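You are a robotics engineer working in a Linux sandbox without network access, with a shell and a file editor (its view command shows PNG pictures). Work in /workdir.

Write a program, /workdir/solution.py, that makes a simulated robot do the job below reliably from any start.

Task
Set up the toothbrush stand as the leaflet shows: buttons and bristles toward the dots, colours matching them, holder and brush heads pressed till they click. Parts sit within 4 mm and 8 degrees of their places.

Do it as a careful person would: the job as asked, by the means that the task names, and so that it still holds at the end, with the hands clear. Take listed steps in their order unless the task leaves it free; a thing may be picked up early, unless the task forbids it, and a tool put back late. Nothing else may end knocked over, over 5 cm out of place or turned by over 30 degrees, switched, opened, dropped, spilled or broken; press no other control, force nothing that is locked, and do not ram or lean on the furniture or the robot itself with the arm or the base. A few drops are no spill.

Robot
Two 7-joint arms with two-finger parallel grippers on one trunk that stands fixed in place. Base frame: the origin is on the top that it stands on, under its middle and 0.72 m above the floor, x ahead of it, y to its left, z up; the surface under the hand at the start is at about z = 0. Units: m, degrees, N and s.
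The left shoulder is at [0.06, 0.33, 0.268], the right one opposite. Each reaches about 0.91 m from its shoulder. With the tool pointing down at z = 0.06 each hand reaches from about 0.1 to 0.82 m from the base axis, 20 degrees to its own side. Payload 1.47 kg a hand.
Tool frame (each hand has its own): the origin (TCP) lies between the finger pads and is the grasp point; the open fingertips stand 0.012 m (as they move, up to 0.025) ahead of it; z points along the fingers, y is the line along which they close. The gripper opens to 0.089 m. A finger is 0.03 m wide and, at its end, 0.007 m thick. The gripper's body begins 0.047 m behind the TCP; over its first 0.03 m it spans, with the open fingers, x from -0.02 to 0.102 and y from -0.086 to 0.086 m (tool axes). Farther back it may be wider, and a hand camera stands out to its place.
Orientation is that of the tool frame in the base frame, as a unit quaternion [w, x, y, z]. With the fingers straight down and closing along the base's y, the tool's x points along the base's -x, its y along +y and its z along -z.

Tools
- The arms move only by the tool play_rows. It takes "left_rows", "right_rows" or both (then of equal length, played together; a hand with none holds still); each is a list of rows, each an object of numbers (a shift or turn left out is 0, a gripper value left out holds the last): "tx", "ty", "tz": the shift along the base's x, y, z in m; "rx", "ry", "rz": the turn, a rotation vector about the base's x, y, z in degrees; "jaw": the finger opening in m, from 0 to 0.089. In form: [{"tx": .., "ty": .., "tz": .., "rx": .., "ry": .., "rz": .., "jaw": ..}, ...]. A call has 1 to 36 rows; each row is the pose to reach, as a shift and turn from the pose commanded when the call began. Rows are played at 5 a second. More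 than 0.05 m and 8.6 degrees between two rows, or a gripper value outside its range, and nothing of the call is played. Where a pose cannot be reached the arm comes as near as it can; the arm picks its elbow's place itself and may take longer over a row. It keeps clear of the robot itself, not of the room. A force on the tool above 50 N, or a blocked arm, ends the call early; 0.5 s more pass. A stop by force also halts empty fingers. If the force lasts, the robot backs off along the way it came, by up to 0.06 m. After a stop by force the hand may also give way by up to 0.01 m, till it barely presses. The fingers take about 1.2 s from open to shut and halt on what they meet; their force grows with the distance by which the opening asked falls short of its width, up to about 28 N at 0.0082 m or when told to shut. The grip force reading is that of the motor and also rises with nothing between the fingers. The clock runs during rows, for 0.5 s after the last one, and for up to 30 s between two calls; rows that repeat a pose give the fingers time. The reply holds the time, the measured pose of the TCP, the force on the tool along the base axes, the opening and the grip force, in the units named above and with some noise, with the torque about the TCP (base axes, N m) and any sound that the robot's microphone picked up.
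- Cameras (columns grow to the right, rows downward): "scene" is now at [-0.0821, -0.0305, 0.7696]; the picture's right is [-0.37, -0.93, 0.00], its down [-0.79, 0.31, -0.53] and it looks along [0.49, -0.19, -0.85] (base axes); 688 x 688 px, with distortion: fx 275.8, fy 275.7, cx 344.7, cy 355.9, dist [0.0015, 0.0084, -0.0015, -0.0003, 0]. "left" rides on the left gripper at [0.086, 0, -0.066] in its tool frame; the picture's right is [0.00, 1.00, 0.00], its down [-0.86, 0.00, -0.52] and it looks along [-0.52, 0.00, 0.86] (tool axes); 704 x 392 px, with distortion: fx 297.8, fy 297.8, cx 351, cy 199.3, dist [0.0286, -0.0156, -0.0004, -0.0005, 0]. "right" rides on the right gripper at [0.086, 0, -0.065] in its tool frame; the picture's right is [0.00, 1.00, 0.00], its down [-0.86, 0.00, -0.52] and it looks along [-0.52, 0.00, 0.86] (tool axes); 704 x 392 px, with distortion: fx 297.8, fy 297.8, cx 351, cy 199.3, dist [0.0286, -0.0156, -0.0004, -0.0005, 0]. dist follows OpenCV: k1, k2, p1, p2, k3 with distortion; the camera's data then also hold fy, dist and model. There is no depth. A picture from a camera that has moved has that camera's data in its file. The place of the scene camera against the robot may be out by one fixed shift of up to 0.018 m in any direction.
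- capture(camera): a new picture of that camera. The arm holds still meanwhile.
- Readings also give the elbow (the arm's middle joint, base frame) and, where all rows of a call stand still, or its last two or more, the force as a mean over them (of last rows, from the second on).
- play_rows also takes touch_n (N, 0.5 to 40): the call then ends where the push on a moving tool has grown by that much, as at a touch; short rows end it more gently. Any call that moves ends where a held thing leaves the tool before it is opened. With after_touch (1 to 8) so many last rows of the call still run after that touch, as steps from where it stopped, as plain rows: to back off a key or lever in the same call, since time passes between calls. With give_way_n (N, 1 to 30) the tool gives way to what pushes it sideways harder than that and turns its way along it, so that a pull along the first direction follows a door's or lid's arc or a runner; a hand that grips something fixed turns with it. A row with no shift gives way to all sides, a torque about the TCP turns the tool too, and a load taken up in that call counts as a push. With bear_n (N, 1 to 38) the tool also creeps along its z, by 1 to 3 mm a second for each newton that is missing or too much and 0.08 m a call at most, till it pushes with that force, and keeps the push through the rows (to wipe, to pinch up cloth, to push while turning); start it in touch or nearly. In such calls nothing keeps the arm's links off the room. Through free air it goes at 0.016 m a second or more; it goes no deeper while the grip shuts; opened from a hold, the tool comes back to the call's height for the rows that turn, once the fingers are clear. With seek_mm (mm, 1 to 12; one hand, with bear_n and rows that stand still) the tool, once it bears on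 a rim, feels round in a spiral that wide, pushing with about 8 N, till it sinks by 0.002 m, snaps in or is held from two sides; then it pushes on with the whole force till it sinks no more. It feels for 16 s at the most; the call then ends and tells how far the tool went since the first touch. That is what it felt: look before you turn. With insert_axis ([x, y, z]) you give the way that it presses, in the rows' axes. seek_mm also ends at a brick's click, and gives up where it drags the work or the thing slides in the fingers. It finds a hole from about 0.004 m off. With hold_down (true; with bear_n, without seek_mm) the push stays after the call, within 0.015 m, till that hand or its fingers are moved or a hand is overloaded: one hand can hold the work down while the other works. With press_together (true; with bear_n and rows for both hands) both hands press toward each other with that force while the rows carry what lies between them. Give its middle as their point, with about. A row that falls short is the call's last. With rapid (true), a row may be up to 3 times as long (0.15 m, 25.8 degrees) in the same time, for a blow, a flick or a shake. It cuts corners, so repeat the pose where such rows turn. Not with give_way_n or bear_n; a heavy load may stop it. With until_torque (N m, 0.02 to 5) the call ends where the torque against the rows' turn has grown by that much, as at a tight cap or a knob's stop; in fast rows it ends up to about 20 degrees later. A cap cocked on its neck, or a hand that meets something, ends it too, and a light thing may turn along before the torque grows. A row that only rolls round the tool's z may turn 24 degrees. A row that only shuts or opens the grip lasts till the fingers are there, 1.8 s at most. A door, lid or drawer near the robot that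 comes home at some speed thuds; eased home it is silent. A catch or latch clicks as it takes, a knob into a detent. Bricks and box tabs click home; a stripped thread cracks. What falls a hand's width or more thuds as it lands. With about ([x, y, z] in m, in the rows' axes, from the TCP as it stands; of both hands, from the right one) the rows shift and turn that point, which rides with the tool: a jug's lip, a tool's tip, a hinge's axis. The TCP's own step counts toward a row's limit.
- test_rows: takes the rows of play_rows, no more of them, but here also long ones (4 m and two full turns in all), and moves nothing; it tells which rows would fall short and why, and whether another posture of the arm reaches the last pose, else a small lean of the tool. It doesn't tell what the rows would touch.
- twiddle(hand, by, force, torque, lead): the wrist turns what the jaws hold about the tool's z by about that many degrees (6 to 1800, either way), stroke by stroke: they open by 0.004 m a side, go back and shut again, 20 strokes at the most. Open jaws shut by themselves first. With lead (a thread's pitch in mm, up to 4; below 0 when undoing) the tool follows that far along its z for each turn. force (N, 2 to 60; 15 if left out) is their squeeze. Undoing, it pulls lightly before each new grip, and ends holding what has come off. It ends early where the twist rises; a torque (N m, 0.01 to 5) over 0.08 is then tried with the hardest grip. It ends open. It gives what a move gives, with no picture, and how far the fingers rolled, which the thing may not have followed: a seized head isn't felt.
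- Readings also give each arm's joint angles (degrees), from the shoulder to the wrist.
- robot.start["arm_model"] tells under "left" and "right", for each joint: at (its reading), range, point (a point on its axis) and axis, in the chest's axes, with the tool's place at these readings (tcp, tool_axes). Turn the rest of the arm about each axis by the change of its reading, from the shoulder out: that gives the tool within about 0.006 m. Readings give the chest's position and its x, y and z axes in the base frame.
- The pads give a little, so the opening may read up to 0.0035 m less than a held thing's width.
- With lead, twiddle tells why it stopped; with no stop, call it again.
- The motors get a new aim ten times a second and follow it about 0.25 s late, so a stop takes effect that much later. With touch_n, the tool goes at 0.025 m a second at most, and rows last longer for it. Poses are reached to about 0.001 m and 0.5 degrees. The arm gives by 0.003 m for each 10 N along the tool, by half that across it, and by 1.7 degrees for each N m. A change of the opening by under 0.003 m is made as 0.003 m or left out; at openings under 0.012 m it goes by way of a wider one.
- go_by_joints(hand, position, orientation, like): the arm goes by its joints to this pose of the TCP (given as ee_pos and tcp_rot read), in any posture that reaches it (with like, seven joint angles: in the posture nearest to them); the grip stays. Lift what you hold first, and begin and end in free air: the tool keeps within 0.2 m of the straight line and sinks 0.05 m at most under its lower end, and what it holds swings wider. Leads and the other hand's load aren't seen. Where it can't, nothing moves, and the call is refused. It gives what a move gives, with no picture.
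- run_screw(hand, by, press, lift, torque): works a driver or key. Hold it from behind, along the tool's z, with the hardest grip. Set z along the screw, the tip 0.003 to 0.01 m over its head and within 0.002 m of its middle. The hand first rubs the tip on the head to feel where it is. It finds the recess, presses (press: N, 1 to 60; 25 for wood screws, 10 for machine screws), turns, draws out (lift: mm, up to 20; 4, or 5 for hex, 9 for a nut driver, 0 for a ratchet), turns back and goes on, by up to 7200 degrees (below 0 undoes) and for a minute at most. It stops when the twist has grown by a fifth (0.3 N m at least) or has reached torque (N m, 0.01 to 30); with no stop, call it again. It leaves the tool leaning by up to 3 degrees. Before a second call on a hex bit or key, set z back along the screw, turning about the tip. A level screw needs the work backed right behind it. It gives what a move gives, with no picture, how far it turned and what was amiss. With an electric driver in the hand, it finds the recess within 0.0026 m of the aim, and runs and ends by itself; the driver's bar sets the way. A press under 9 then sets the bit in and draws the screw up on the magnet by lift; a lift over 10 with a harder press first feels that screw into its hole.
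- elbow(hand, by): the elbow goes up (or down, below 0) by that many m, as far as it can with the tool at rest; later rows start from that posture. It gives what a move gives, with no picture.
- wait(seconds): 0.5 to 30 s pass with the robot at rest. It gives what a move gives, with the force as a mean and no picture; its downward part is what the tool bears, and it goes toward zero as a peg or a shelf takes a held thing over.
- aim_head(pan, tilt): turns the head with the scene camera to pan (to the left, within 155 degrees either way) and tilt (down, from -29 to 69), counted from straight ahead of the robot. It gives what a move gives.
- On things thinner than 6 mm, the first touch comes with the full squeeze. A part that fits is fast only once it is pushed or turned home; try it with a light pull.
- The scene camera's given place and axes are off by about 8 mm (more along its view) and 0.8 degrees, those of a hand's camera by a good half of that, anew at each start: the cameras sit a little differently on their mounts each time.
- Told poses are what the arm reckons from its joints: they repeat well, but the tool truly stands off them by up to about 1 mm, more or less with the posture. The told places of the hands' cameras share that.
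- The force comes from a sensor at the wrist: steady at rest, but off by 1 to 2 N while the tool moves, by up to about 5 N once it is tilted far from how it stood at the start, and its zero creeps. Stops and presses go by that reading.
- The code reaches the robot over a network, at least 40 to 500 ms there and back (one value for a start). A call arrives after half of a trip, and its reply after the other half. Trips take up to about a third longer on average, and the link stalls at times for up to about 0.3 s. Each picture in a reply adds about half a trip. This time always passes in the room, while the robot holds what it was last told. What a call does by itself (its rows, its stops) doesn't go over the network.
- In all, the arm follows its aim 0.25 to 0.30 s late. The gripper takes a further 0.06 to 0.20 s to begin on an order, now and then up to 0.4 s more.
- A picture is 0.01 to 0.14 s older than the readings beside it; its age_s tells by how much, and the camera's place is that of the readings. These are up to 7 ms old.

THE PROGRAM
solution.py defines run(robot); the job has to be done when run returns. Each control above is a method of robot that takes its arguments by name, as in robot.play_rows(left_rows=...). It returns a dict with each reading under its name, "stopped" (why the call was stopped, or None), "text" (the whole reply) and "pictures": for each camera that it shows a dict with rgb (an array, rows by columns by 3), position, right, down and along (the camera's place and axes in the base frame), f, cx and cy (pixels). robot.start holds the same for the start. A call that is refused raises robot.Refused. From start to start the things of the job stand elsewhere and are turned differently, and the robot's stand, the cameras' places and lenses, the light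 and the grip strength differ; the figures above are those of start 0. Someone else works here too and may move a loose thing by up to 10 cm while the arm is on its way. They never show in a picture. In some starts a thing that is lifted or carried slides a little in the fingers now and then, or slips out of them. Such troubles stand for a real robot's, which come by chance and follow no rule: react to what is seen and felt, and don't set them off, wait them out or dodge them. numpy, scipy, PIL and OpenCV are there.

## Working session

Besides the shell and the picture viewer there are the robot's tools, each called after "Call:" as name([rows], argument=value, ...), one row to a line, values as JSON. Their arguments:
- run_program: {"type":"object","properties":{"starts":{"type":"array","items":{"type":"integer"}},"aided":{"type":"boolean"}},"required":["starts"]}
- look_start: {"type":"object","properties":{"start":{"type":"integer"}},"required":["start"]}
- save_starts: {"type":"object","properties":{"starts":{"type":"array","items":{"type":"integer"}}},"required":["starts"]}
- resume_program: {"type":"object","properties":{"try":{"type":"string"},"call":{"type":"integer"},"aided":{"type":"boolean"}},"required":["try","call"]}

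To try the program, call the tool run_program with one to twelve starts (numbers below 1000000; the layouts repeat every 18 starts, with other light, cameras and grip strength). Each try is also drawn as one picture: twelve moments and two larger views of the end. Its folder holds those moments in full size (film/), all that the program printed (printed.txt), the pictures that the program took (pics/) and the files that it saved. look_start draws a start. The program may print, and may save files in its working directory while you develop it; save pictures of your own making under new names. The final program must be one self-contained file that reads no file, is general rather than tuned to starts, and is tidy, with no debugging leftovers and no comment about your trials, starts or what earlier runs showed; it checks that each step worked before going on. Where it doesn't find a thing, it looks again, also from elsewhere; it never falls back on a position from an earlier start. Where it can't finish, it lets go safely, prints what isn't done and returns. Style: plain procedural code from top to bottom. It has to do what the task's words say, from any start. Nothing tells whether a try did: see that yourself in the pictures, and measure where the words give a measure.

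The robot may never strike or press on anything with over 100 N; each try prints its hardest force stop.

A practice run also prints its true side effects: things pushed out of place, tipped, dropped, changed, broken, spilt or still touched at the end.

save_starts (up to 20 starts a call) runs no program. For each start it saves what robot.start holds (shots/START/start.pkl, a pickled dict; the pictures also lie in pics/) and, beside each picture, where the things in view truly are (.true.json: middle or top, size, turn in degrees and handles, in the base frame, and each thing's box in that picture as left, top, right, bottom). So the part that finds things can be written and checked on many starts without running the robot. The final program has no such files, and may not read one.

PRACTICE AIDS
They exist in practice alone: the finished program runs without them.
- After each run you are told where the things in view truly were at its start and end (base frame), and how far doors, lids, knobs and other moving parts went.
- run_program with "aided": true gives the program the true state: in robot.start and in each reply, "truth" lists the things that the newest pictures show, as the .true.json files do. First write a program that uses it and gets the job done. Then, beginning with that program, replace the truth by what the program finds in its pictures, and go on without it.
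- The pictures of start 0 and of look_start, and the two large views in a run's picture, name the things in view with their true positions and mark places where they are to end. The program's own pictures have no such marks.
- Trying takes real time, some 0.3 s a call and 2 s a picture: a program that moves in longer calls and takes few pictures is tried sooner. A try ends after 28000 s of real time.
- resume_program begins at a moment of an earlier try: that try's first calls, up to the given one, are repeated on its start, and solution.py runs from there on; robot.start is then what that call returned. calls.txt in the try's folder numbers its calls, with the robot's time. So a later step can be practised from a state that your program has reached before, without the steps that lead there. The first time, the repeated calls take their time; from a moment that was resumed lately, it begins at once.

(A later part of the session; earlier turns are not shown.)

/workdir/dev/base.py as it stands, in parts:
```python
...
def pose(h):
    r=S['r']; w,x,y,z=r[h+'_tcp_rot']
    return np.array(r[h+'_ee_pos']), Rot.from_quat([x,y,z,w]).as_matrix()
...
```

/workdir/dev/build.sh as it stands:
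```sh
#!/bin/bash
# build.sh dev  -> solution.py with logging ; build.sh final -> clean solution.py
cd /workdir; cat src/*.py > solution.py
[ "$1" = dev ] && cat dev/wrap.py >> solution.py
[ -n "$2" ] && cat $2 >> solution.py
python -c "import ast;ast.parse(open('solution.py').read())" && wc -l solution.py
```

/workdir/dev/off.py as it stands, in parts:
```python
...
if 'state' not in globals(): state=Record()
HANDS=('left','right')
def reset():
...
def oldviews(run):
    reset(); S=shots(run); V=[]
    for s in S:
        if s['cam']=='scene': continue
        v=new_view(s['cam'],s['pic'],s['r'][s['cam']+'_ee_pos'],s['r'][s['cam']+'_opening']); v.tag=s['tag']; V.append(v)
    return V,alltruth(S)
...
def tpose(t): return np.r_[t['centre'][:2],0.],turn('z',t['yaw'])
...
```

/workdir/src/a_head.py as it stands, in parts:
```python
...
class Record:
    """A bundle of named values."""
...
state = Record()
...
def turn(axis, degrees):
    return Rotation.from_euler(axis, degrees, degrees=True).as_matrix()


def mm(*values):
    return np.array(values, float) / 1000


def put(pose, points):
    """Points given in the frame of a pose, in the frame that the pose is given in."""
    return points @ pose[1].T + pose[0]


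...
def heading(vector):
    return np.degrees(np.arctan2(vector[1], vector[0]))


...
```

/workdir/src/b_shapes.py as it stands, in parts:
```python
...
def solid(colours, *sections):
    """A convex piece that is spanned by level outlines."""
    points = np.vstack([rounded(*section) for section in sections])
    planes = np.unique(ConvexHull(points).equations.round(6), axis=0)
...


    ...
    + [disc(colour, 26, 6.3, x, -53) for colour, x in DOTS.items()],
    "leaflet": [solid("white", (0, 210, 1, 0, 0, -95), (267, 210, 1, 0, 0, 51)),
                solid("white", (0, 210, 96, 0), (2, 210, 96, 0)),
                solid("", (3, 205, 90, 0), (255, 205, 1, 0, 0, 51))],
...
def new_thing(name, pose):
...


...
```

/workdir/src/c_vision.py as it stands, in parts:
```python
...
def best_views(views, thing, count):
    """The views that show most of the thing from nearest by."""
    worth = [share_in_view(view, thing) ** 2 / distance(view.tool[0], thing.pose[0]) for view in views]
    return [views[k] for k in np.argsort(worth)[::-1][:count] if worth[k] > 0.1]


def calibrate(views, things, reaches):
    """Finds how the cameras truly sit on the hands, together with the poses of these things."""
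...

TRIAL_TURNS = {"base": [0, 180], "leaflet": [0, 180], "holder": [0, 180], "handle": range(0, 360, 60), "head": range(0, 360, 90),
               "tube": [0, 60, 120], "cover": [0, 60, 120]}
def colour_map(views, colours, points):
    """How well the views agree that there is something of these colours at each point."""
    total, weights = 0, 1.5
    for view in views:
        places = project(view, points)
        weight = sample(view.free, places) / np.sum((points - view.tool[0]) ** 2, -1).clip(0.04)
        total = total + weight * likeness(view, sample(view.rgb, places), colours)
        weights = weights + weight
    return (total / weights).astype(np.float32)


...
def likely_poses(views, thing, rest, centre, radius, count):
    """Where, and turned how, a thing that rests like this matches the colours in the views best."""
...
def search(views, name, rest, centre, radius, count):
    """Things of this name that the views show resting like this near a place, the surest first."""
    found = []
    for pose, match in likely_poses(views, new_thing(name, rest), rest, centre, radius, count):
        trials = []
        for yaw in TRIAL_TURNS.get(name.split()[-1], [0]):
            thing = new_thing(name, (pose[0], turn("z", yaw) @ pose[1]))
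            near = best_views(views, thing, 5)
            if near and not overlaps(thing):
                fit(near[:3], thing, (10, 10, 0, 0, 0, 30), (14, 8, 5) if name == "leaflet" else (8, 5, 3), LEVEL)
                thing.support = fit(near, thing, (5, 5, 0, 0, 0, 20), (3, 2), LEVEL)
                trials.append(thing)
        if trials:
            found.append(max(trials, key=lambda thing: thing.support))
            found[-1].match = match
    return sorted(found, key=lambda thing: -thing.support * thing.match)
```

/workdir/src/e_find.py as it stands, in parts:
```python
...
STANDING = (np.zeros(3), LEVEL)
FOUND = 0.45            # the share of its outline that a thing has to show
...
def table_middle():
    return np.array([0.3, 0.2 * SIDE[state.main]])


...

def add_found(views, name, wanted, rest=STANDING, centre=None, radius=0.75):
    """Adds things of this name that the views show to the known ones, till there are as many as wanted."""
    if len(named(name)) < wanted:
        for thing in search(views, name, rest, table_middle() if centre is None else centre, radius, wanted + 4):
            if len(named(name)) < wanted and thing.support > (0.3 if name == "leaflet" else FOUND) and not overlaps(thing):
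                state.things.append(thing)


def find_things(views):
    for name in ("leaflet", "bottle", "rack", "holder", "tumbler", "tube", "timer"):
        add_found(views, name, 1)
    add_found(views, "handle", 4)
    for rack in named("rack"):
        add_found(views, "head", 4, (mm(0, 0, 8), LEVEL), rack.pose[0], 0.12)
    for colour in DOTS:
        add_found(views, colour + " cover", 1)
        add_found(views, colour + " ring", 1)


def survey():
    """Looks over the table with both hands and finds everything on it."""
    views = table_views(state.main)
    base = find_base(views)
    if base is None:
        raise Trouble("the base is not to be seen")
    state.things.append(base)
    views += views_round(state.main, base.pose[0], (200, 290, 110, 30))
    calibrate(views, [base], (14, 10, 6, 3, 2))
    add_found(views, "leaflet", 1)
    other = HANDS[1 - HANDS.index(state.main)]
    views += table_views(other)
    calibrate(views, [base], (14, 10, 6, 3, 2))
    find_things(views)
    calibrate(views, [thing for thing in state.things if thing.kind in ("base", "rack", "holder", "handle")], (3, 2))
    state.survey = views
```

```bash
cd /workdir; sed -i "s/^HANDS=('left','right')$//" dev/off.py; cat > tmp/t.py <<'E'
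exec(open('/workdir/dev/off.py').read())
ims=[]
for r in (20,21,23,26):
    V,T=oldviews(f'008_start{r}'); side=np.sign(T[0]['centre'][1])
    V=[v for v in V if v.tag in('survey','base','far')]
    b=new_thing('base',tpose(T[0])); state.things=[b]; calibrate(V,[b],(14,10,6,3,2,2))
    print([(p[0][:2].round(3),round(heading(p[1][:,0])),round(float(s),2)) for p,s in likely_poses(V,new_thing('leaflet',STANDING),STANDING,(.3,.2*side),.75,4)])
    F=search(V,'leaflet',STANDING,(.3,.2*side),.75,4); print([(t.pose[0][:2].round(3),round(heading(t.pose[1][:,0])),round(t.support,2)) for t in F])
E
python tmp/t.py
```

```text
[(array([0.396, 0.704]), -140, 0.32), (array([0.5 , 0.08]), 40, 0.32), (array([ 0.42 , -0.096]), 90, 0.28), (array([0.308, 0.816]), 170, 0.27)]
[(array([0.5  , 0.074]), -142, 0.1), (array([0.402, 0.709]), -135, 0.1), (array([ 0.42 , -0.109]), -91, 0.06), (array([0.289, 0.811]), -169, 0.04)]
[(array([ 0.316, -0.696]), -100, 0.33), (array([0.436, 0.088]), 140, 0.33), (array([ 0.676, -0.176]), 120, 0.32), (array([ 0.332, -0.24 ]), -50, 0.31)]
[(array([0.44 , 0.092]), 135, 0.08), (array([ 0.318, -0.696]), -99, 0.06), (array([ 0.669, -0.172]), 121, 0.01)]
[(array([ 0.38 , -0.688]), -40, 0.32), (array([ 0.532, -0.16 ]), 140, 0.3), (array([ 0.468, -0.768]), -40, 0.28), (array([ 0.396, -0.288]), -50, 0.27)]
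[(array([ 0.527, -0.153]), 139, 0.08), (array([ 0.467, -0.784]), -45, 0.07), (array([ 0.375, -0.685]), -39, 0.03)]
[(array([ 0.38 , -0.696]), -40, 0.33), (array([ 0.604, -0.176]), 120, 0.31), (array([ 0.476, -0.768]), -40, 0.28), (array([ 0.316, -0.824]), 10, 0.26)]
[(array([ 0.611, -0.173]), -59, 0.13), (array([ 0.46 , -0.765]), -45, 0.08), (array([ 0.382, -0.694]), -38, 0.02), (array([ 0.321, -0.824]), -168, 0.03)]
```

```bash
cd /workdir; sed -i 's/"leaflet": \[solid("white", (0, 210, 1, 0, 0, -95)/"leaflet": [solid("any", (0, 210, 1, 0, 0, -95)/' src/b_shapes.py; python tmp/t.py
```

```text
[(array([0.524, 0.048]), -130, 0.52), (array([0.356, 0.872]), 50, 0.5), (array([0.036, 0.56 ]), 40, 0.4), (array([0.204, 0.88 ]), -40, 0.4)]
[(array([0.355, 0.871]), -135, 0.86), (array([0.523, 0.051]), -132, 0.77), (array([0.034, 0.549]), 45, 0.75), (array([0.215, 0.891]), 135, 0.38)]
[(array([ 0.228, -0.584]), 130, 0.51), (array([ 0.132, -0.472]), 130, 0.48), (array([ 0.284, -0.272]), 140, 0.47), (array([ 0.82 , -0.168]), -50, 0.44)]
[(array([ 0.223, -0.576]), 129, 0.81), (array([ 0.824, -0.166]), 135, 0.9), (array([ 0.134, -0.467]), -51, 0.52)]
[(array([ 0.564, -0.112]), -50, 0.5), (array([ 0.404, -0.336]), -50, 0.48), (array([ 0.348, -0.864]), 130, 0.47), (array([ 0.324, -0.216]), 130, 0.43)]
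[(array([ 0.348, -0.864]), -45, 0.85), (array([ 0.559, -0.115]), -49, 0.77)]
[(array([ 0.348, -0.864]), 130, 0.5), (array([ 0.324, -0.336]), -130, 0.44), (array([ 0.636, -0.144]), -40, 0.43), (array([ 0.084, -0.6  ]), 140, 0.39)]
[(array([ 0.639, -0.152]), -45, 0.89), (array([ 0.342, -0.857]), -45, 0.71), (array([ 0.096, -0.611]), 135, 0.76)]
```

```bash
cd /workdir; python - <<'E'
s=open('/workdir/src/b_shapes.py').read()
s=s.replace('''    "leaflet": [solid("any", (0, 210, 1, 0, 0, -95), (267, 210, 1, 0, 0, 51)),
                solid("white", (0, 210, 96, 0), (2, 210, 96, 0)),
''','''    "leaflet": [solid("white", (0, 210, 1, 0, 0, -95), (267, 210, 1, 0, 0, 51)),
''')
open('/workdir/src/b_shapes.py','w').write(s)
s=open('/workdir/src/c_vision.py').read()
s=s.replace('''    total, weights = 0, 1.5
''','''    if colours == "no table":
        return np.clip(1 - 6 * colour_map(views, "table", points), 0, 1)
    total, weights = 0, 1.5
''')
s=s.replace('"leaflet": [0, 180], ','').replace('(14, 8, 5) if name == "leaflet" else (8, 5, 3)','(8, 5, 3)')
open('/workdir/src/c_vision.py','w').write(s)
s=open('/workdir/src/e_find.py').read()
s=s.replace('''def add_found(''','''def find_leaflet(views):
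    """The leaflet stands on a patch of its size where no view shows the table."""
    patch = Record(shape=[solid("no table", (0, 210, 96, 0), (2, 210, 96, 0))])
    trials = []
    for pose, match in likely_poses(views, patch, STANDING, table_middle(), 0.75, 3):
        for yaw in (0, 180):
            leaflet = new_thing("leaflet", (pose[0], turn("z", yaw) @ pose[1]))
            support = fit(best_views(views, leaflet, 8), leaflet, (20, 20, 0, 0, 0, 10), (16, 10, 6, 3))
            trials.append((match * support, support, leaflet))
    _, support, leaflet = max(trials, key=lambda trial: trial[0])
    return leaflet if support > 0.35 else None


def add_found(''')
s=s.replace('(0.3 if name == "leaflet" else FOUND)','FOUND').replace('for name in ("leaflet", "bottle"','for name in ("bottle"')
s=s.replace('''    add_found(views, "leaflet", 1)
''','''    state.things.append(find_leaflet(views))
''')
open('/workdir/src/e_find.py','w').write(s)
E
cat > tmp/t.py <<'E'
exec(open('/workdir/dev/off.py').read())
_fit=fit
def fit(v,t,*a):
    s=_fit(v,t,*a); print(t.pose[0][:2].round(3),round(heading(t.pose[1][:,0])),round(s,2),end='; '); return s
_lp=likely_poses
def likely_poses(*a):
    for p,m in _lp(*a): print('M%.2f'%m,end=' '); yield p,m
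for r in (18,20,21,23,26,29,31,35):
    V,T=oldviews(f'008_start{r}'); side=np.sign(T[0]['centre'][1]); state.main='left' if side>0 else 'right'
    V=[v for v in V if v.tag in('survey','base')]
    b=new_thing('base',tpose(T[0])); state.things=[b]; calibrate(V,[b],(14,10,6,3,2,2))
    l=find_leaflet(V); print('\n ->',l and l.pose[0])
E
python tmp/t.py
```

```text
M0.65 [ 0.553 -0.045] 140 0.13; [ 0.555 -0.04 ] -36 0.62; M0.50 [ 0.213 -0.164] 100 0.02; [ 0.229 -0.168] -79 0.02; M0.49 [ 0.359 -0.874] 135 0.69; [ 0.348 -0.864] -50 0.0; 
 -> [ 0.5554 -0.0402  0.    ]
M0.71 [0.528 0.047] 49 0.11; [0.523 0.051] -132 0.58; M0.63 [1.044 0.44 ] 0 0.0; [1.044 0.44 ] 180 0.0; M0.49 [0.352 0.868] 45 0.74; [0.348 0.864] -130 0.0; 
 -> [0.523  0.0513 0.    ]
M0.61 [ 0.224 -0.576] 129 0.58; [ 0.201 -0.599] -39 0.31; M0.45 [ 0.373 -0.394] 130 0.05; [ 0.381 -0.393] -50 0.03; M0.43 [-0.244 -0.36 ] 140 0.0; [-0.244 -0.36 ] -40 0.0; 
 -> [ 0.2238 -0.5756  0.    ]
M0.67 [ 0.559 -0.114] -49 0.51; [ 0.56  -0.114] 131 0.17; M0.49 [ 0.349 -0.864] 135 0.77; [ 0.348 -0.864] -50 0.0; M0.47 [ 0.309 -0.222] 122 0.03; [ 0.318 -0.22 ] -61 0.03; 
 -> [ 0.3485 -0.8644  0.    ]
M0.55 [ 0.639 -0.152] -45 0.72; [ 0.644 -0.15 ] 130 0.1; M0.49 [ 0.358 -0.874] 135 0.65; [ 0.348 -0.864] -50 0.0; M0.44 [ 0.812 -0.912] -100 0.0; [ 0.812 -0.912] 80 0.0; 
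 -> [ 0.6394 -0.1516  0.    ]
M0.72 [1.036 0.488] 0 0.0; [1.036 0.488] 180 0.0; M0.61 [0.583 0.066] 39 0.12; [0.577 0.068] -139 0.57; M0.50 [ 0.316 -0.544] 90 0.0; [ 0.316 -0.544] -90 0.0; 
 -> [0.5767 0.0684 0.    ]
M0.59 [0.459 0.017] 139 0.09; [0.459 0.009] -35 0.59; M0.58 [ 1.058 -0.467] 2 0.02; [ 1.044 -0.472] 180 0.0; M0.45 [ 0.267 -0.129] -42 0.05; [ 0.246 -0.125] 142 0.05; 
 -> [0.4593 0.0091 0.    ]
M0.61 [0.587 0.1  ] 48 0.08; [0.589 0.098] -135 0.52; M0.49 [0.459 0.323] 51 0.03; [0.464 0.318] -127 0.04; M0.49 [0.35  0.865] 45 0.81; [0.348 0.864] -130 0.0; 
 -> [0.3497 0.8653 0.    ]
```

```bash
cd /workdir; python - <<'E'
s=open('/workdir/src/e_find.py').read()
i=s.index('def find_leaflet'); j=s.index('def add_found')
s=s[:i]+'''def find_leaflet(views):
    """The leaflet stands on a patch of its size where no view shows the table, with table beside it."""
    patch = Record(shape=[solid("no table", (0, 210, 96, 0), (2, 210, 96, 0))])
    flanks = np.array([[mm(-240, -50, 0), mm(240, -50, 0)]])
    trials = []
    for pose, _ in likely_poses(views, patch, STANDING, table_middle(), 0.75, 5):
        for yaw in (0, 180):
            leaflet = new_thing("leaflet", (pose[0], turn("z", yaw) @ pose[1]))
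            support = fit(best_views(views, leaflet, 8), leaflet, (20, 20, 0, 0, 0, 10), (16, 10, 6, 3))
            if support > 0.35 and colour_map(views, "table", put(leaflet.pose, flanks)).max() > 0.15:
                trials.append((support, leaflet))
    return max(trials, key=lambda trial: trial[0], default=(0, None))[1]


'''+s[j:]
open('/workdir/src/e_find.py','w').write(s)
E
python tmp/t.py | grep -- '->'; dev/build.sh dev
```

```text
 -> [ 0.5554 -0.0402  0.    ]
 -> [0.523  0.0513 0.    ]
 -> [ 0.2238 -0.5756  0.    ]
 -> [ 0.5593 -0.1142  0.    ]
 -> [ 0.6394 -0.1516  0.    ]
 -> [0.5767 0.0684 0.    ]
 -> [0.4593 0.0091 0.    ]
 -> [0.5889 0.0978 0.    ]
1141 solution.py
```

Call:
run_program(starts=[1,14], aided=true)

```text
start 1: the program ran to its end; ended at 49 s after 34 calls; force stops 0; side effects: none; picture: runs/011_start1/film.png
truly, at the start (base frame, m): toothbrush base middle [0.366, 0.19, 0.013], turned 44.0 degrees; toothbrush handle middle [0.27, 0.059, 0.07], turned -139.0 degrees; colour ring middle [0.643, 0.55, 0.004], turned 117.0 degrees; bristle cover middle [0.377, 0.577, 0.013], turned -36.0 degrees; toothbrush handle middle [0.201, 0.05, 0.07], turned -117.0 degrees; colour ring middle [0.494, 0.421, 0.004], turned -151.0 degrees; bristle cover middle [0.47, 0.46, 0.013], turned -129.0 degrees; toothbrush handle middle [0.169, -0.03, 0.07], turned -99.0 degrees; colour ring middle [0.662, 0.328, 0.004], turned 179.0 degrees; bristle cover middle [0.509, 0.644, 0.013], turned 129.0 degrees; toothbrush handle middle [0.11, 0.018, 0.07], turned -107.0 degrees; colour ring middle [0.616, 0.444, 0.012], turned 70.0 degrees; bristle cover middle [0.723, 0.322, 0.013], turned -82.0 degrees; tooth tumbler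 middle [0.313, 0.349, 0.038], turned -134.0 degrees; mint paste tube middle [0.249, -0.033, 0.056], turned 47.0 degrees; sand timer middle [0.288, -0.081, 0.038], turned 97.0 degrees
truly, at the end (base frame, m): toothbrush base middle [0.366, 0.19, 0.013], turned 44.0 degrees; toothbrush handle middle [0.27, 0.059, 0.07], turned -139.0 degrees; bristle cover middle [0.377, 0.577, 0.013], turned -36.0 degrees; toothbrush handle middle [0.201, 0.05, 0.07], turned -117.0 degrees; colour ring middle [0.494, 0.421, 0.004], turned -151.0 degrees; bristle cover middle [0.47, 0.46, 0.013], turned -129.0 degrees; toothbrush handle middle [0.169, -0.03, 0.07], turned -99.0 degrees; colour ring middle [0.662, 0.328, 0.004], turned 179.0 degrees; bristle cover middle [0.509, 0.644, 0.013], turned 129.0 degrees; toothbrush handle middle [0.11, 0.018, 0.07], turned -107.0 degrees; colour ring middle [0.616, 0.444, 0.012], turned 70.0 degrees; tooth tumbler middle [0.313, 0.349, 0.038], turned -134.0 degrees; mint paste tube middle [0.249, -0.033, 0.056], turned 47.0 degrees; sand timer middle [0.288, -0.081, 0.038], turned 97.0 degrees; toothbrush head middle [0.598, 0.367, 0.042], turned -131.0 degrees; toothbrush head middle [0.561, 0.325, 0.042], turned -131.0 degrees
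), (16, 10, 6, 3))
  File "solution.py", line 1112, in fit
    if not _D.quiet: log(f"    fit {thing.name} s{s:.2f}",_delta(a,thing.pose,views[0].tool[1]),'at',_ps(thing.pose))
                                                                              ~~~~~^^^
IndexError: list index out of range

start 14: the program ran to its end; ended at 62 s after 38 calls; force stops 0; side effects: none; picture: runs/011_start14/film.png
truly, at the start (base frame, m): toothbrush base middle [0.368, -0.261, 0.013], turned -40.0 degrees; toothbrush handle middle [0.477, -0.405, 0.07], turned -28.0 degrees; colour ring middle [0.11, -0.102, 0.004], turned 125.0 degrees; bristle cover middle [0.464, -0.17, 0.013], turned 159.0 degrees; toothbrush handle middle [0.526, -0.484, 0.07], turned -89.0 degrees; colour ring middle [0.17, -0.144, 0.004], turned -120.0 degrees; bristle cover middle [0.274, -0.318, 0.013], turned 129.0 degrees; toothbrush handle middle [0.592, -0.439, 0.07], turned -20.0 degrees; colour ring middle [0.295, 0.03, 0.004], turned -177.0 degrees; bristle cover middle [0.018, -0.094, 0.013], turned 136.0 degrees; toothbrush handle middle [0.466, -0.51, 0.07], turned -12.0 degrees; colour ring middle [0.229, 0.06, 0.004], turned -124.0 degrees; bristle cover middle [0.172, 0.114, 0.013], turned 11.0 degrees; tooth tumbler middle [0.543, -0.349, 0.038], turned -59.0 degrees; mint paste tube middle [0.673, -0.527, 0.056], turned 139.0 degrees; sand timer middle [0.681, -0.441, 0.038], turned 104.0 degrees
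truly, at the end (base frame, m): toothbrush base middle [0.368, -0.261, 0.013], turned -40.0 degrees; toothbrush handle middle [0.477, -0.405, 0.07], turned -28.0 degrees; colour ring middle [0.11, -0.102, 0.004], turned 125.0 degrees; bristle cover middle [0.464, -0.17, 0.013], turned 159.0 degrees; toothbrush handle middle [0.526, -0.484, 0.07], turned -89.0 degrees; colour ring middle [0.17, -0.144, 0.004], turned -120.0 degrees; bristle cover middle [0.274, -0.318, 0.013], turned 129.0 degrees; toothbrush handle middle [0.592, -0.439, 0.07], turned -20.0 degrees; colour ring middle [0.295, 0.03, 0.004], turned -177.0 degrees; bristle cover middle [0.018, -0.094, 0.013], turned 136.0 degrees; toothbrush handle middle [0.466, -0.51, 0.07], turned -12.0 degrees; colour ring middle [0.229, 0.06, 0.004], turned -124.0 degrees; bristle cover middle [0.172, 0.114, 0.013], turned 11.0 degrees; tooth tumbler middle [0.543, -0.349, 0.038], turned -59.0 degrees; mint paste tube middle [0.673, -0.527, 0.056], turned 139.0 degrees; sand timer middle [0.681, -0.441, 0.038], turned 104.0 degrees
), (16, 10, 6, 3))
  File "solution.py", line 1112, in fit
    if not _D.quiet: log(f"    fit {thing.name} s{s:.2f}",_delta(a,thing.pose,views[0].tool[1]),'at',_ps(thing.pose))
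                                                                              ~~~~~^^^
IndexError: list index out of range
```

```bash
cd /workdir; sed -i 's/    if not _D.quiet: log(f"    fit/    if views and not _D.quiet: log(f"    fit/; s/^_wrap(.find_base.,quiet=1)/_wrap("find_base",quiet=1); _wrap("find_leaflet",quiet=1)/' dev/wrap.py; dev/build.sh dev; cut -c1-170 runs/011_start1/log.txt | head -50
```

```text
1141 solution.py
[2 8s]   r n35  [ 306.1 -285.7  420.1] F [0.0, 0.0, 0.1] jaw 88.8/0.1  
[4 10s]   l n10  [422.6 499.4 340.1] F [0.2, 0.3, -0.3] jaw 88.8/0.0  
[5 10s]   look left
[7 14s]   l n14  [559.5 330.1 340.2] F [0.2, 0.3, -0.3] jaw 88.8/0.0  
[8 14s]   look left
[10 18s]   l n17  [387.7 100.5 340.3] F [-0.2, 0.4, 0.1] jaw 88.8/0.1  
[11 18s]   look left
[13 22s]   l n17  [220.6 -14.2 339.8] F [-0.5, 0.1, 0.1] jaw 88.8/0.0  
[14 22s]   look left
[16 27s]   l n19  [249.9   0.9 340.3] F [-0.3, -0.3, -0.3] jaw 88.8/0.1  
[17 27s]   look left
[19 31s]   l n16  [468.  139.9 339.5] F [-0.3, -0.4, -0.5] jaw 88.8/0.1  
[20 31s]   look left
[22 34s]   l n16  [608.3 377.3 339.6] F [-0.4, -0.2, -0.4] jaw 88.8/0.0  
[23 34s]   look left
[25 38s]   l n15  [450.1 555.1 339.9] F [-0.6, -0.1, -0.2] jaw 88.8/0.0  
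[26 38s]   look left
[28 44s]   l n22  [431.1 186.8 182.7] F [-0.4, -0.3, 0.1] jaw 88.8/0.0  
[29 44s]   look left
[31 49s]   l n20  [370.4 257.6 182.4] F [-0.2, 0.2, 0.2] jaw 88.8/0.1  
[32 49s]   look left
[33 49s]   test (row 26: joint 2, 7 at its end (1 is at the shoulder); short by 0.003 m and 54.0 degrees; another posture of the arm reaches the last pose)
[33 49s] TROUBLE in travel : there is no free way for the left hand
[34 49s]   test (row 24: joint 2, 7 at its end (1 is at the shoulder); short by 0.001 m and 33.0 degrees; another posture of the arm reaches the last pose)
[34 49s] TROUBLE in travel : there is no free way for the left hand
[34 49s]     fit leaflet s0.71 d[ 9.  -3.2  2.4] r[ 1.1  0.  -3.9] at [516.5  70.5   0. ] y-136.0 t0.0
[34 49s]     fit leaflet s0.07 d[-5.9  1.  -1. ] r[ 0.2 -0.  -0.9] at [518.1  62.5   0. ] y40.9 t0.0
[34 49s]     fit leaflet s0.00 d[0. 0. 0.] r[0. 0. 0.] at [1044.  480.    0.] y0.0 t0.0
[34 49s]     fit leaflet s0.03 d[-4.2 -4.3 -1.1] r[-0.6  0.   2.3] at [1046.1  474.3   -0. ] y177.6 t0.0
[34 49s] Traceback (most recent call last):
  File "solution.py", line 1139, in run
    try: _run(_Robot(robot))
         ~~~~^^^^^^^^^^^^^^^
  File "solution.py", line 1063, in run
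    survey()
    ~~~~~~^^
  File "solution.py", line 1120, in g
    try: r=f(*a,**k)
           ~^^^^^^^^
  File "solution.py", line 821, in survey
    state.things.append(find_leaflet(views))
                        ~~~~~~~~~~~~^^^^^^^
  File "solution.py", line 787, in find_leaflet
    support = fit(best_views(views, leaflet, 8), leaflet, (20, 20, 0, 0, 0, 10), (16, 10, 6, 3))
  File "solution.py", line 1112, in fit
    if not _D.quiet: log(f"    fit {thing.name} s{s:.2f}",_delta(a,thing.pose,views[0].tool[1]),'at',_ps(thing.pose))
                                                                              ~~~~~^^^
IndexError: list index out of range

[34 49s] END
```

```bash
cd /workdir && wc -l src/*.py dev/*.py && cat dev/build.sh
```

```text
   72 src/a_head.py
  103 src/b_shapes.py
  335 src/c_vision.py
  209 src/d_motion.py
  109 src/e_find.py
  247 src/f_job.py
   73 dev/ba.py
   39 dev/base.py
    5 dev/cal8.py
   34 dev/col.py
   32 dev/data.py
   21 dev/geo.py
    9 dev/mont.py
   73 dev/mot.py
   77 dev/off.py
   14 dev/side.py
   66 dev/wrap.py
 1518 total
#!/bin/bash
# build.sh dev  -> solution.py with logging ; build.sh final -> clean solution.py
cd /workdir; cat src/*.py > solution.py
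[ "$1" = dev ] && cat dev/wrap.py >> solution.py
[ -n "$2" ] && cat $2 >> solution.py
python -c "import ast;ast.parse(open('solution.py').read())" && wc -l solution.py
```

```bash
cd /workdir && cat src/a_head.py src/b_shapes.py
```

```text
"""Sets up the toothbrush stand: holder, tube, timer, tumbler, handles, rings, heads, covers.

Lengths are in metres (shapes are written in millimetres), angles in degrees.
A pose is a pair (position, rotation matrix) in the robot's base frame.
"""
import cv2
import numpy as np
from scipy.spatial import ConvexHull
from scipy.spatial.transform import Rotation


class Record:
    """A bundle of named values."""

    def __init__(self, **values):
        self.__dict__.update(values)


class Trouble(Exception):
    """A step did not work out."""


HANDS = ("left", "right")
state = Record()

# ---------------------------------------------------------------- geometry

UP = np.array([0.0, 0.0, 1.0])
LEVEL = np.eye(3)


def turn(axis, degrees):
    return Rotation.from_euler(axis, degrees, degrees=True).as_matrix()


def mm(*values):
    return np.array(values, float) / 1000


def put(pose, points):
    """Points given in the frame of a pose, in the frame that the pose is given in."""
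    return points @ pose[1].T + pose[0]


def chain(a, b):
    return put(a, b[0]), a[1] @ b[1]


def invert(pose):
    return -pose[1].T @ pose[0], pose[1].T


def shifted(pose, shift):
    return pose[0] + shift, pose[1]


def nudged(pose, step):
    """The pose after a shift and a turn (radians) that are given in its own axes."""
    return chain(pose, (step[:3], Rotation.from_rotvec(step[3:]).as_matrix()))


def angle_between(a, b):
    return np.degrees(Rotation.from_matrix(a @ b.T).magnitude())


def heading(vector):
    return np.degrees(np.arctan2(vector[1], vector[0]))


def distance(a, b):
    return float(np.linalg.norm(a - b))

# ---------------------------------------------------------------- the things and their shapes

def rounded(z, a, b, r, x=0, y=0):
    """A level outline from its height, half width, half depth, corner radius and middle, in mm."""
    quarter = np.radians(np.linspace(0, 90, 7))
    u, v = a - min(r, a) * (1 - np.cos(quarter)), b - min(r, b) * (1 - np.sin(quarter))
    return np.c_[np.r_[u, -u[::-1], -u, u[::-1]] + x, np.r_[v, v[::-1], -v, -v[::-1]] + y, np.full(28, z)] / 1000


def solid(colours, *sections):
    """A convex piece that is spanned by level outlines."""
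    points = np.vstack([rounded(*section) for section in sections])
    planes = np.unique(ConvexHull(points).equations.round(6), axis=0)
    return Record(colours=colours, points=points, planes=planes, facing=None)


def round_solid(colours, *sections):
    """A turned piece from heights and radii."""
    return solid(colours, *[(z, r, r, r) for z, r in sections])


def mark(colours, section, facing=LEVEL):
    """A flat patch, or the mouth of a hole, that shows from one side only."""
    return Record(colours=colours, points=rounded(*section) @ facing.T, facing=facing[:, 2])


def disc(colours, z, r, x=0, y=0):
    return mark(colours, (z, r, r, r, x, y))


def solids(shape):
    return [piece for piece in shape if piece.facing is None]


def outside_by(piece, points):
    """About how far points lie outside of a piece; negative within it."""
    return (points @ piece.planes[:, :3].T + piece.planes[:, 3]).max(-1)


def corners(thing):
    return np.vstack([piece.points for piece in solids(thing.shape)])


DOTS = {"blue": -87, "red": -29, "yellow": 29, "purple": 87}        # each dot's place along the row

SHAPES = {
    "base": [solid("white", (0, 125, 66, 12.8), (26, 125, 66, 12.8)),
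             disc("hollow", 26, 25.6, -78, 31), mark("hollow", (26, 53, 23.5, 4.8, 50, 31))]
    + [mark("hollow", (26, 15, 12.5, 8.3, x, -28)) for x in DOTS.values()]
    + [disc(colour, 26, 6.3, x, -53) for colour, x in DOTS.items()],
    "leaflet": [solid("white", (0, 210, 1, 0, 0, -95), (267, 210, 1, 0, 0, 51)),
                solid("", (3, 205, 90, 0), (255, 205, 1, 0, 0, 51))],
    "post": [round_solid("", (0, 52), (75, 52)), solid("", (60, 95, 32, 9, -50), (105, 95, 32, 9, -50)),
             solid("", (105, 35, 25, 9, -45), (700, 40, 25, 9, -70))],
    "pedestal": [round_solid("", (0, 64), (12, 64)), round_solid("", (12, 48), (330, 48)),
                 solid("", (10, 30, 30, 9, -70), (60, 30, 30, 9, -70))],
    "bottle": [round_solid("teal", (0, 29), (30, 29)), round_solid("white", (30, 29), (82, 29)),
               round_solid("teal", (82, 29), (92, 29), (127, 15)), round_solid("white", (127, 17), (150, 17))],
    "rack": [solid("wood", (0, 104.4, 49.5, 1), (8, 104.4, 49.5, 1))],
    "holder": [solid("green", (0, 52.5, 23, 6), (36, 52.5, 23, 6)),
               disc("hollow", 36, 15.2, -22), disc("hollow", 36, 12.1, 28)],
    "tube": [round_solid("teal", (0, 13.6), (21, 13.6)),
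             solid("white", (21, 13.9, 14.3, 99), (38, 14.8, 13.1, 99)),
             solid("teal", (38, 14.8, 13.1, 99), (85, 17.9, 5.8, 99)),
             solid("white", (85, 17.9, 5.8, 99), (112, 20.7, 0.6, 99))],
    "timer": [round_solid("orange", (0, 11.3), (11.8, 11.3)), round_solid("", (11.8, 8), (63.2, 8)),
              round_solid("orange", (63.2, 11.3), (74, 11.3), (75, 10.3))],
    "tumbler": [round_solid("green", (0, 24.3), (74.8, 29.1)), disc("hollow", 74.8, 26)],
    "handle": [solid("white", (0, 12.9, 10.5, 8.5), (3.5, 14.45, 11.85, 8.5), (90, 14.45, 11.85, 8.5),
                     (115, 11.15, 9.1, 7.5)),
               round_solid("any", (115, 2.2), (139.3, 2.2), (140, 1.5)),
               mark("hollow", (12, 6.5, 27, 0, 0, 57), turn("x", 90))],
    "head": [round_solid("white", (0, 7.45), (14.8, 6.55), (38, 3.35)), round_solid("white", (38, 3.35), (47.5, 2.7)),
             solid("white", (47.5, 5.4, 2.1, 1.2, 0, 1.7), (67, 5.4, 2.1, 1.2, 0, 1.7), (68, 4.6, 1.3, 0.8, 0, 1.7)),
             solid("teal blue white", (49.2, 4.2, 5.2, 0.5, 0, -5.6), (64.9, 4.2, 5.2, 0.5, 0, -5.6))],
}
for hue in DOTS:
    SHAPES[hue + " ring"] = [round_solid(hue, (0, 9.1), (8.1, 9.1)), disc("hollow", 8.1, 3.3)]
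    SHAPES[hue + " cover"] = [solid(hue, (0, 8.2, 10.2, 2.5), (24.8, 8.2, 10.2, 2.5), (25.8, 7.4, 9.4, 2))]


def new_thing(name, pose):
    return Record(name=name, kind=name.split()[-1], shape=SHAPES[name], pose=pose, done=False)


def box_corners(low, high):
    return np.array([[x, y, z] for x in (low[0], high[0]) for y in (low[1], high[1]) for z in (low[2], high[2])])


def fingertip(opening):
    """How far the fingertips stand ahead of the TCP: the fingers ride on a linkage."""
    return np.sqrt(0.055 ** 2 - (opening / 2 - 0.009) ** 2) - 0.030


def finger_boxes(opening):
    """Boxes (low corner, high corner) in the tool frame round both fingers and their links."""
    tip, pad = fingertip(opening), opening / 2
    boxes = []
    for half, outer, start, end in mm((15.5, 7, 17, 0), (15.5, 12.5, 40, 17), (17, 21, 50, 38), (17, 42, 75, 50)):
        boxes.append((np.array([-half, pad, tip - start]), np.array([half, pad + outer, tip - end])))
        boxes.append((np.array([-half, -pad - outer, tip - start]), np.array([half, -pad, tip - end])))
    return boxes
```

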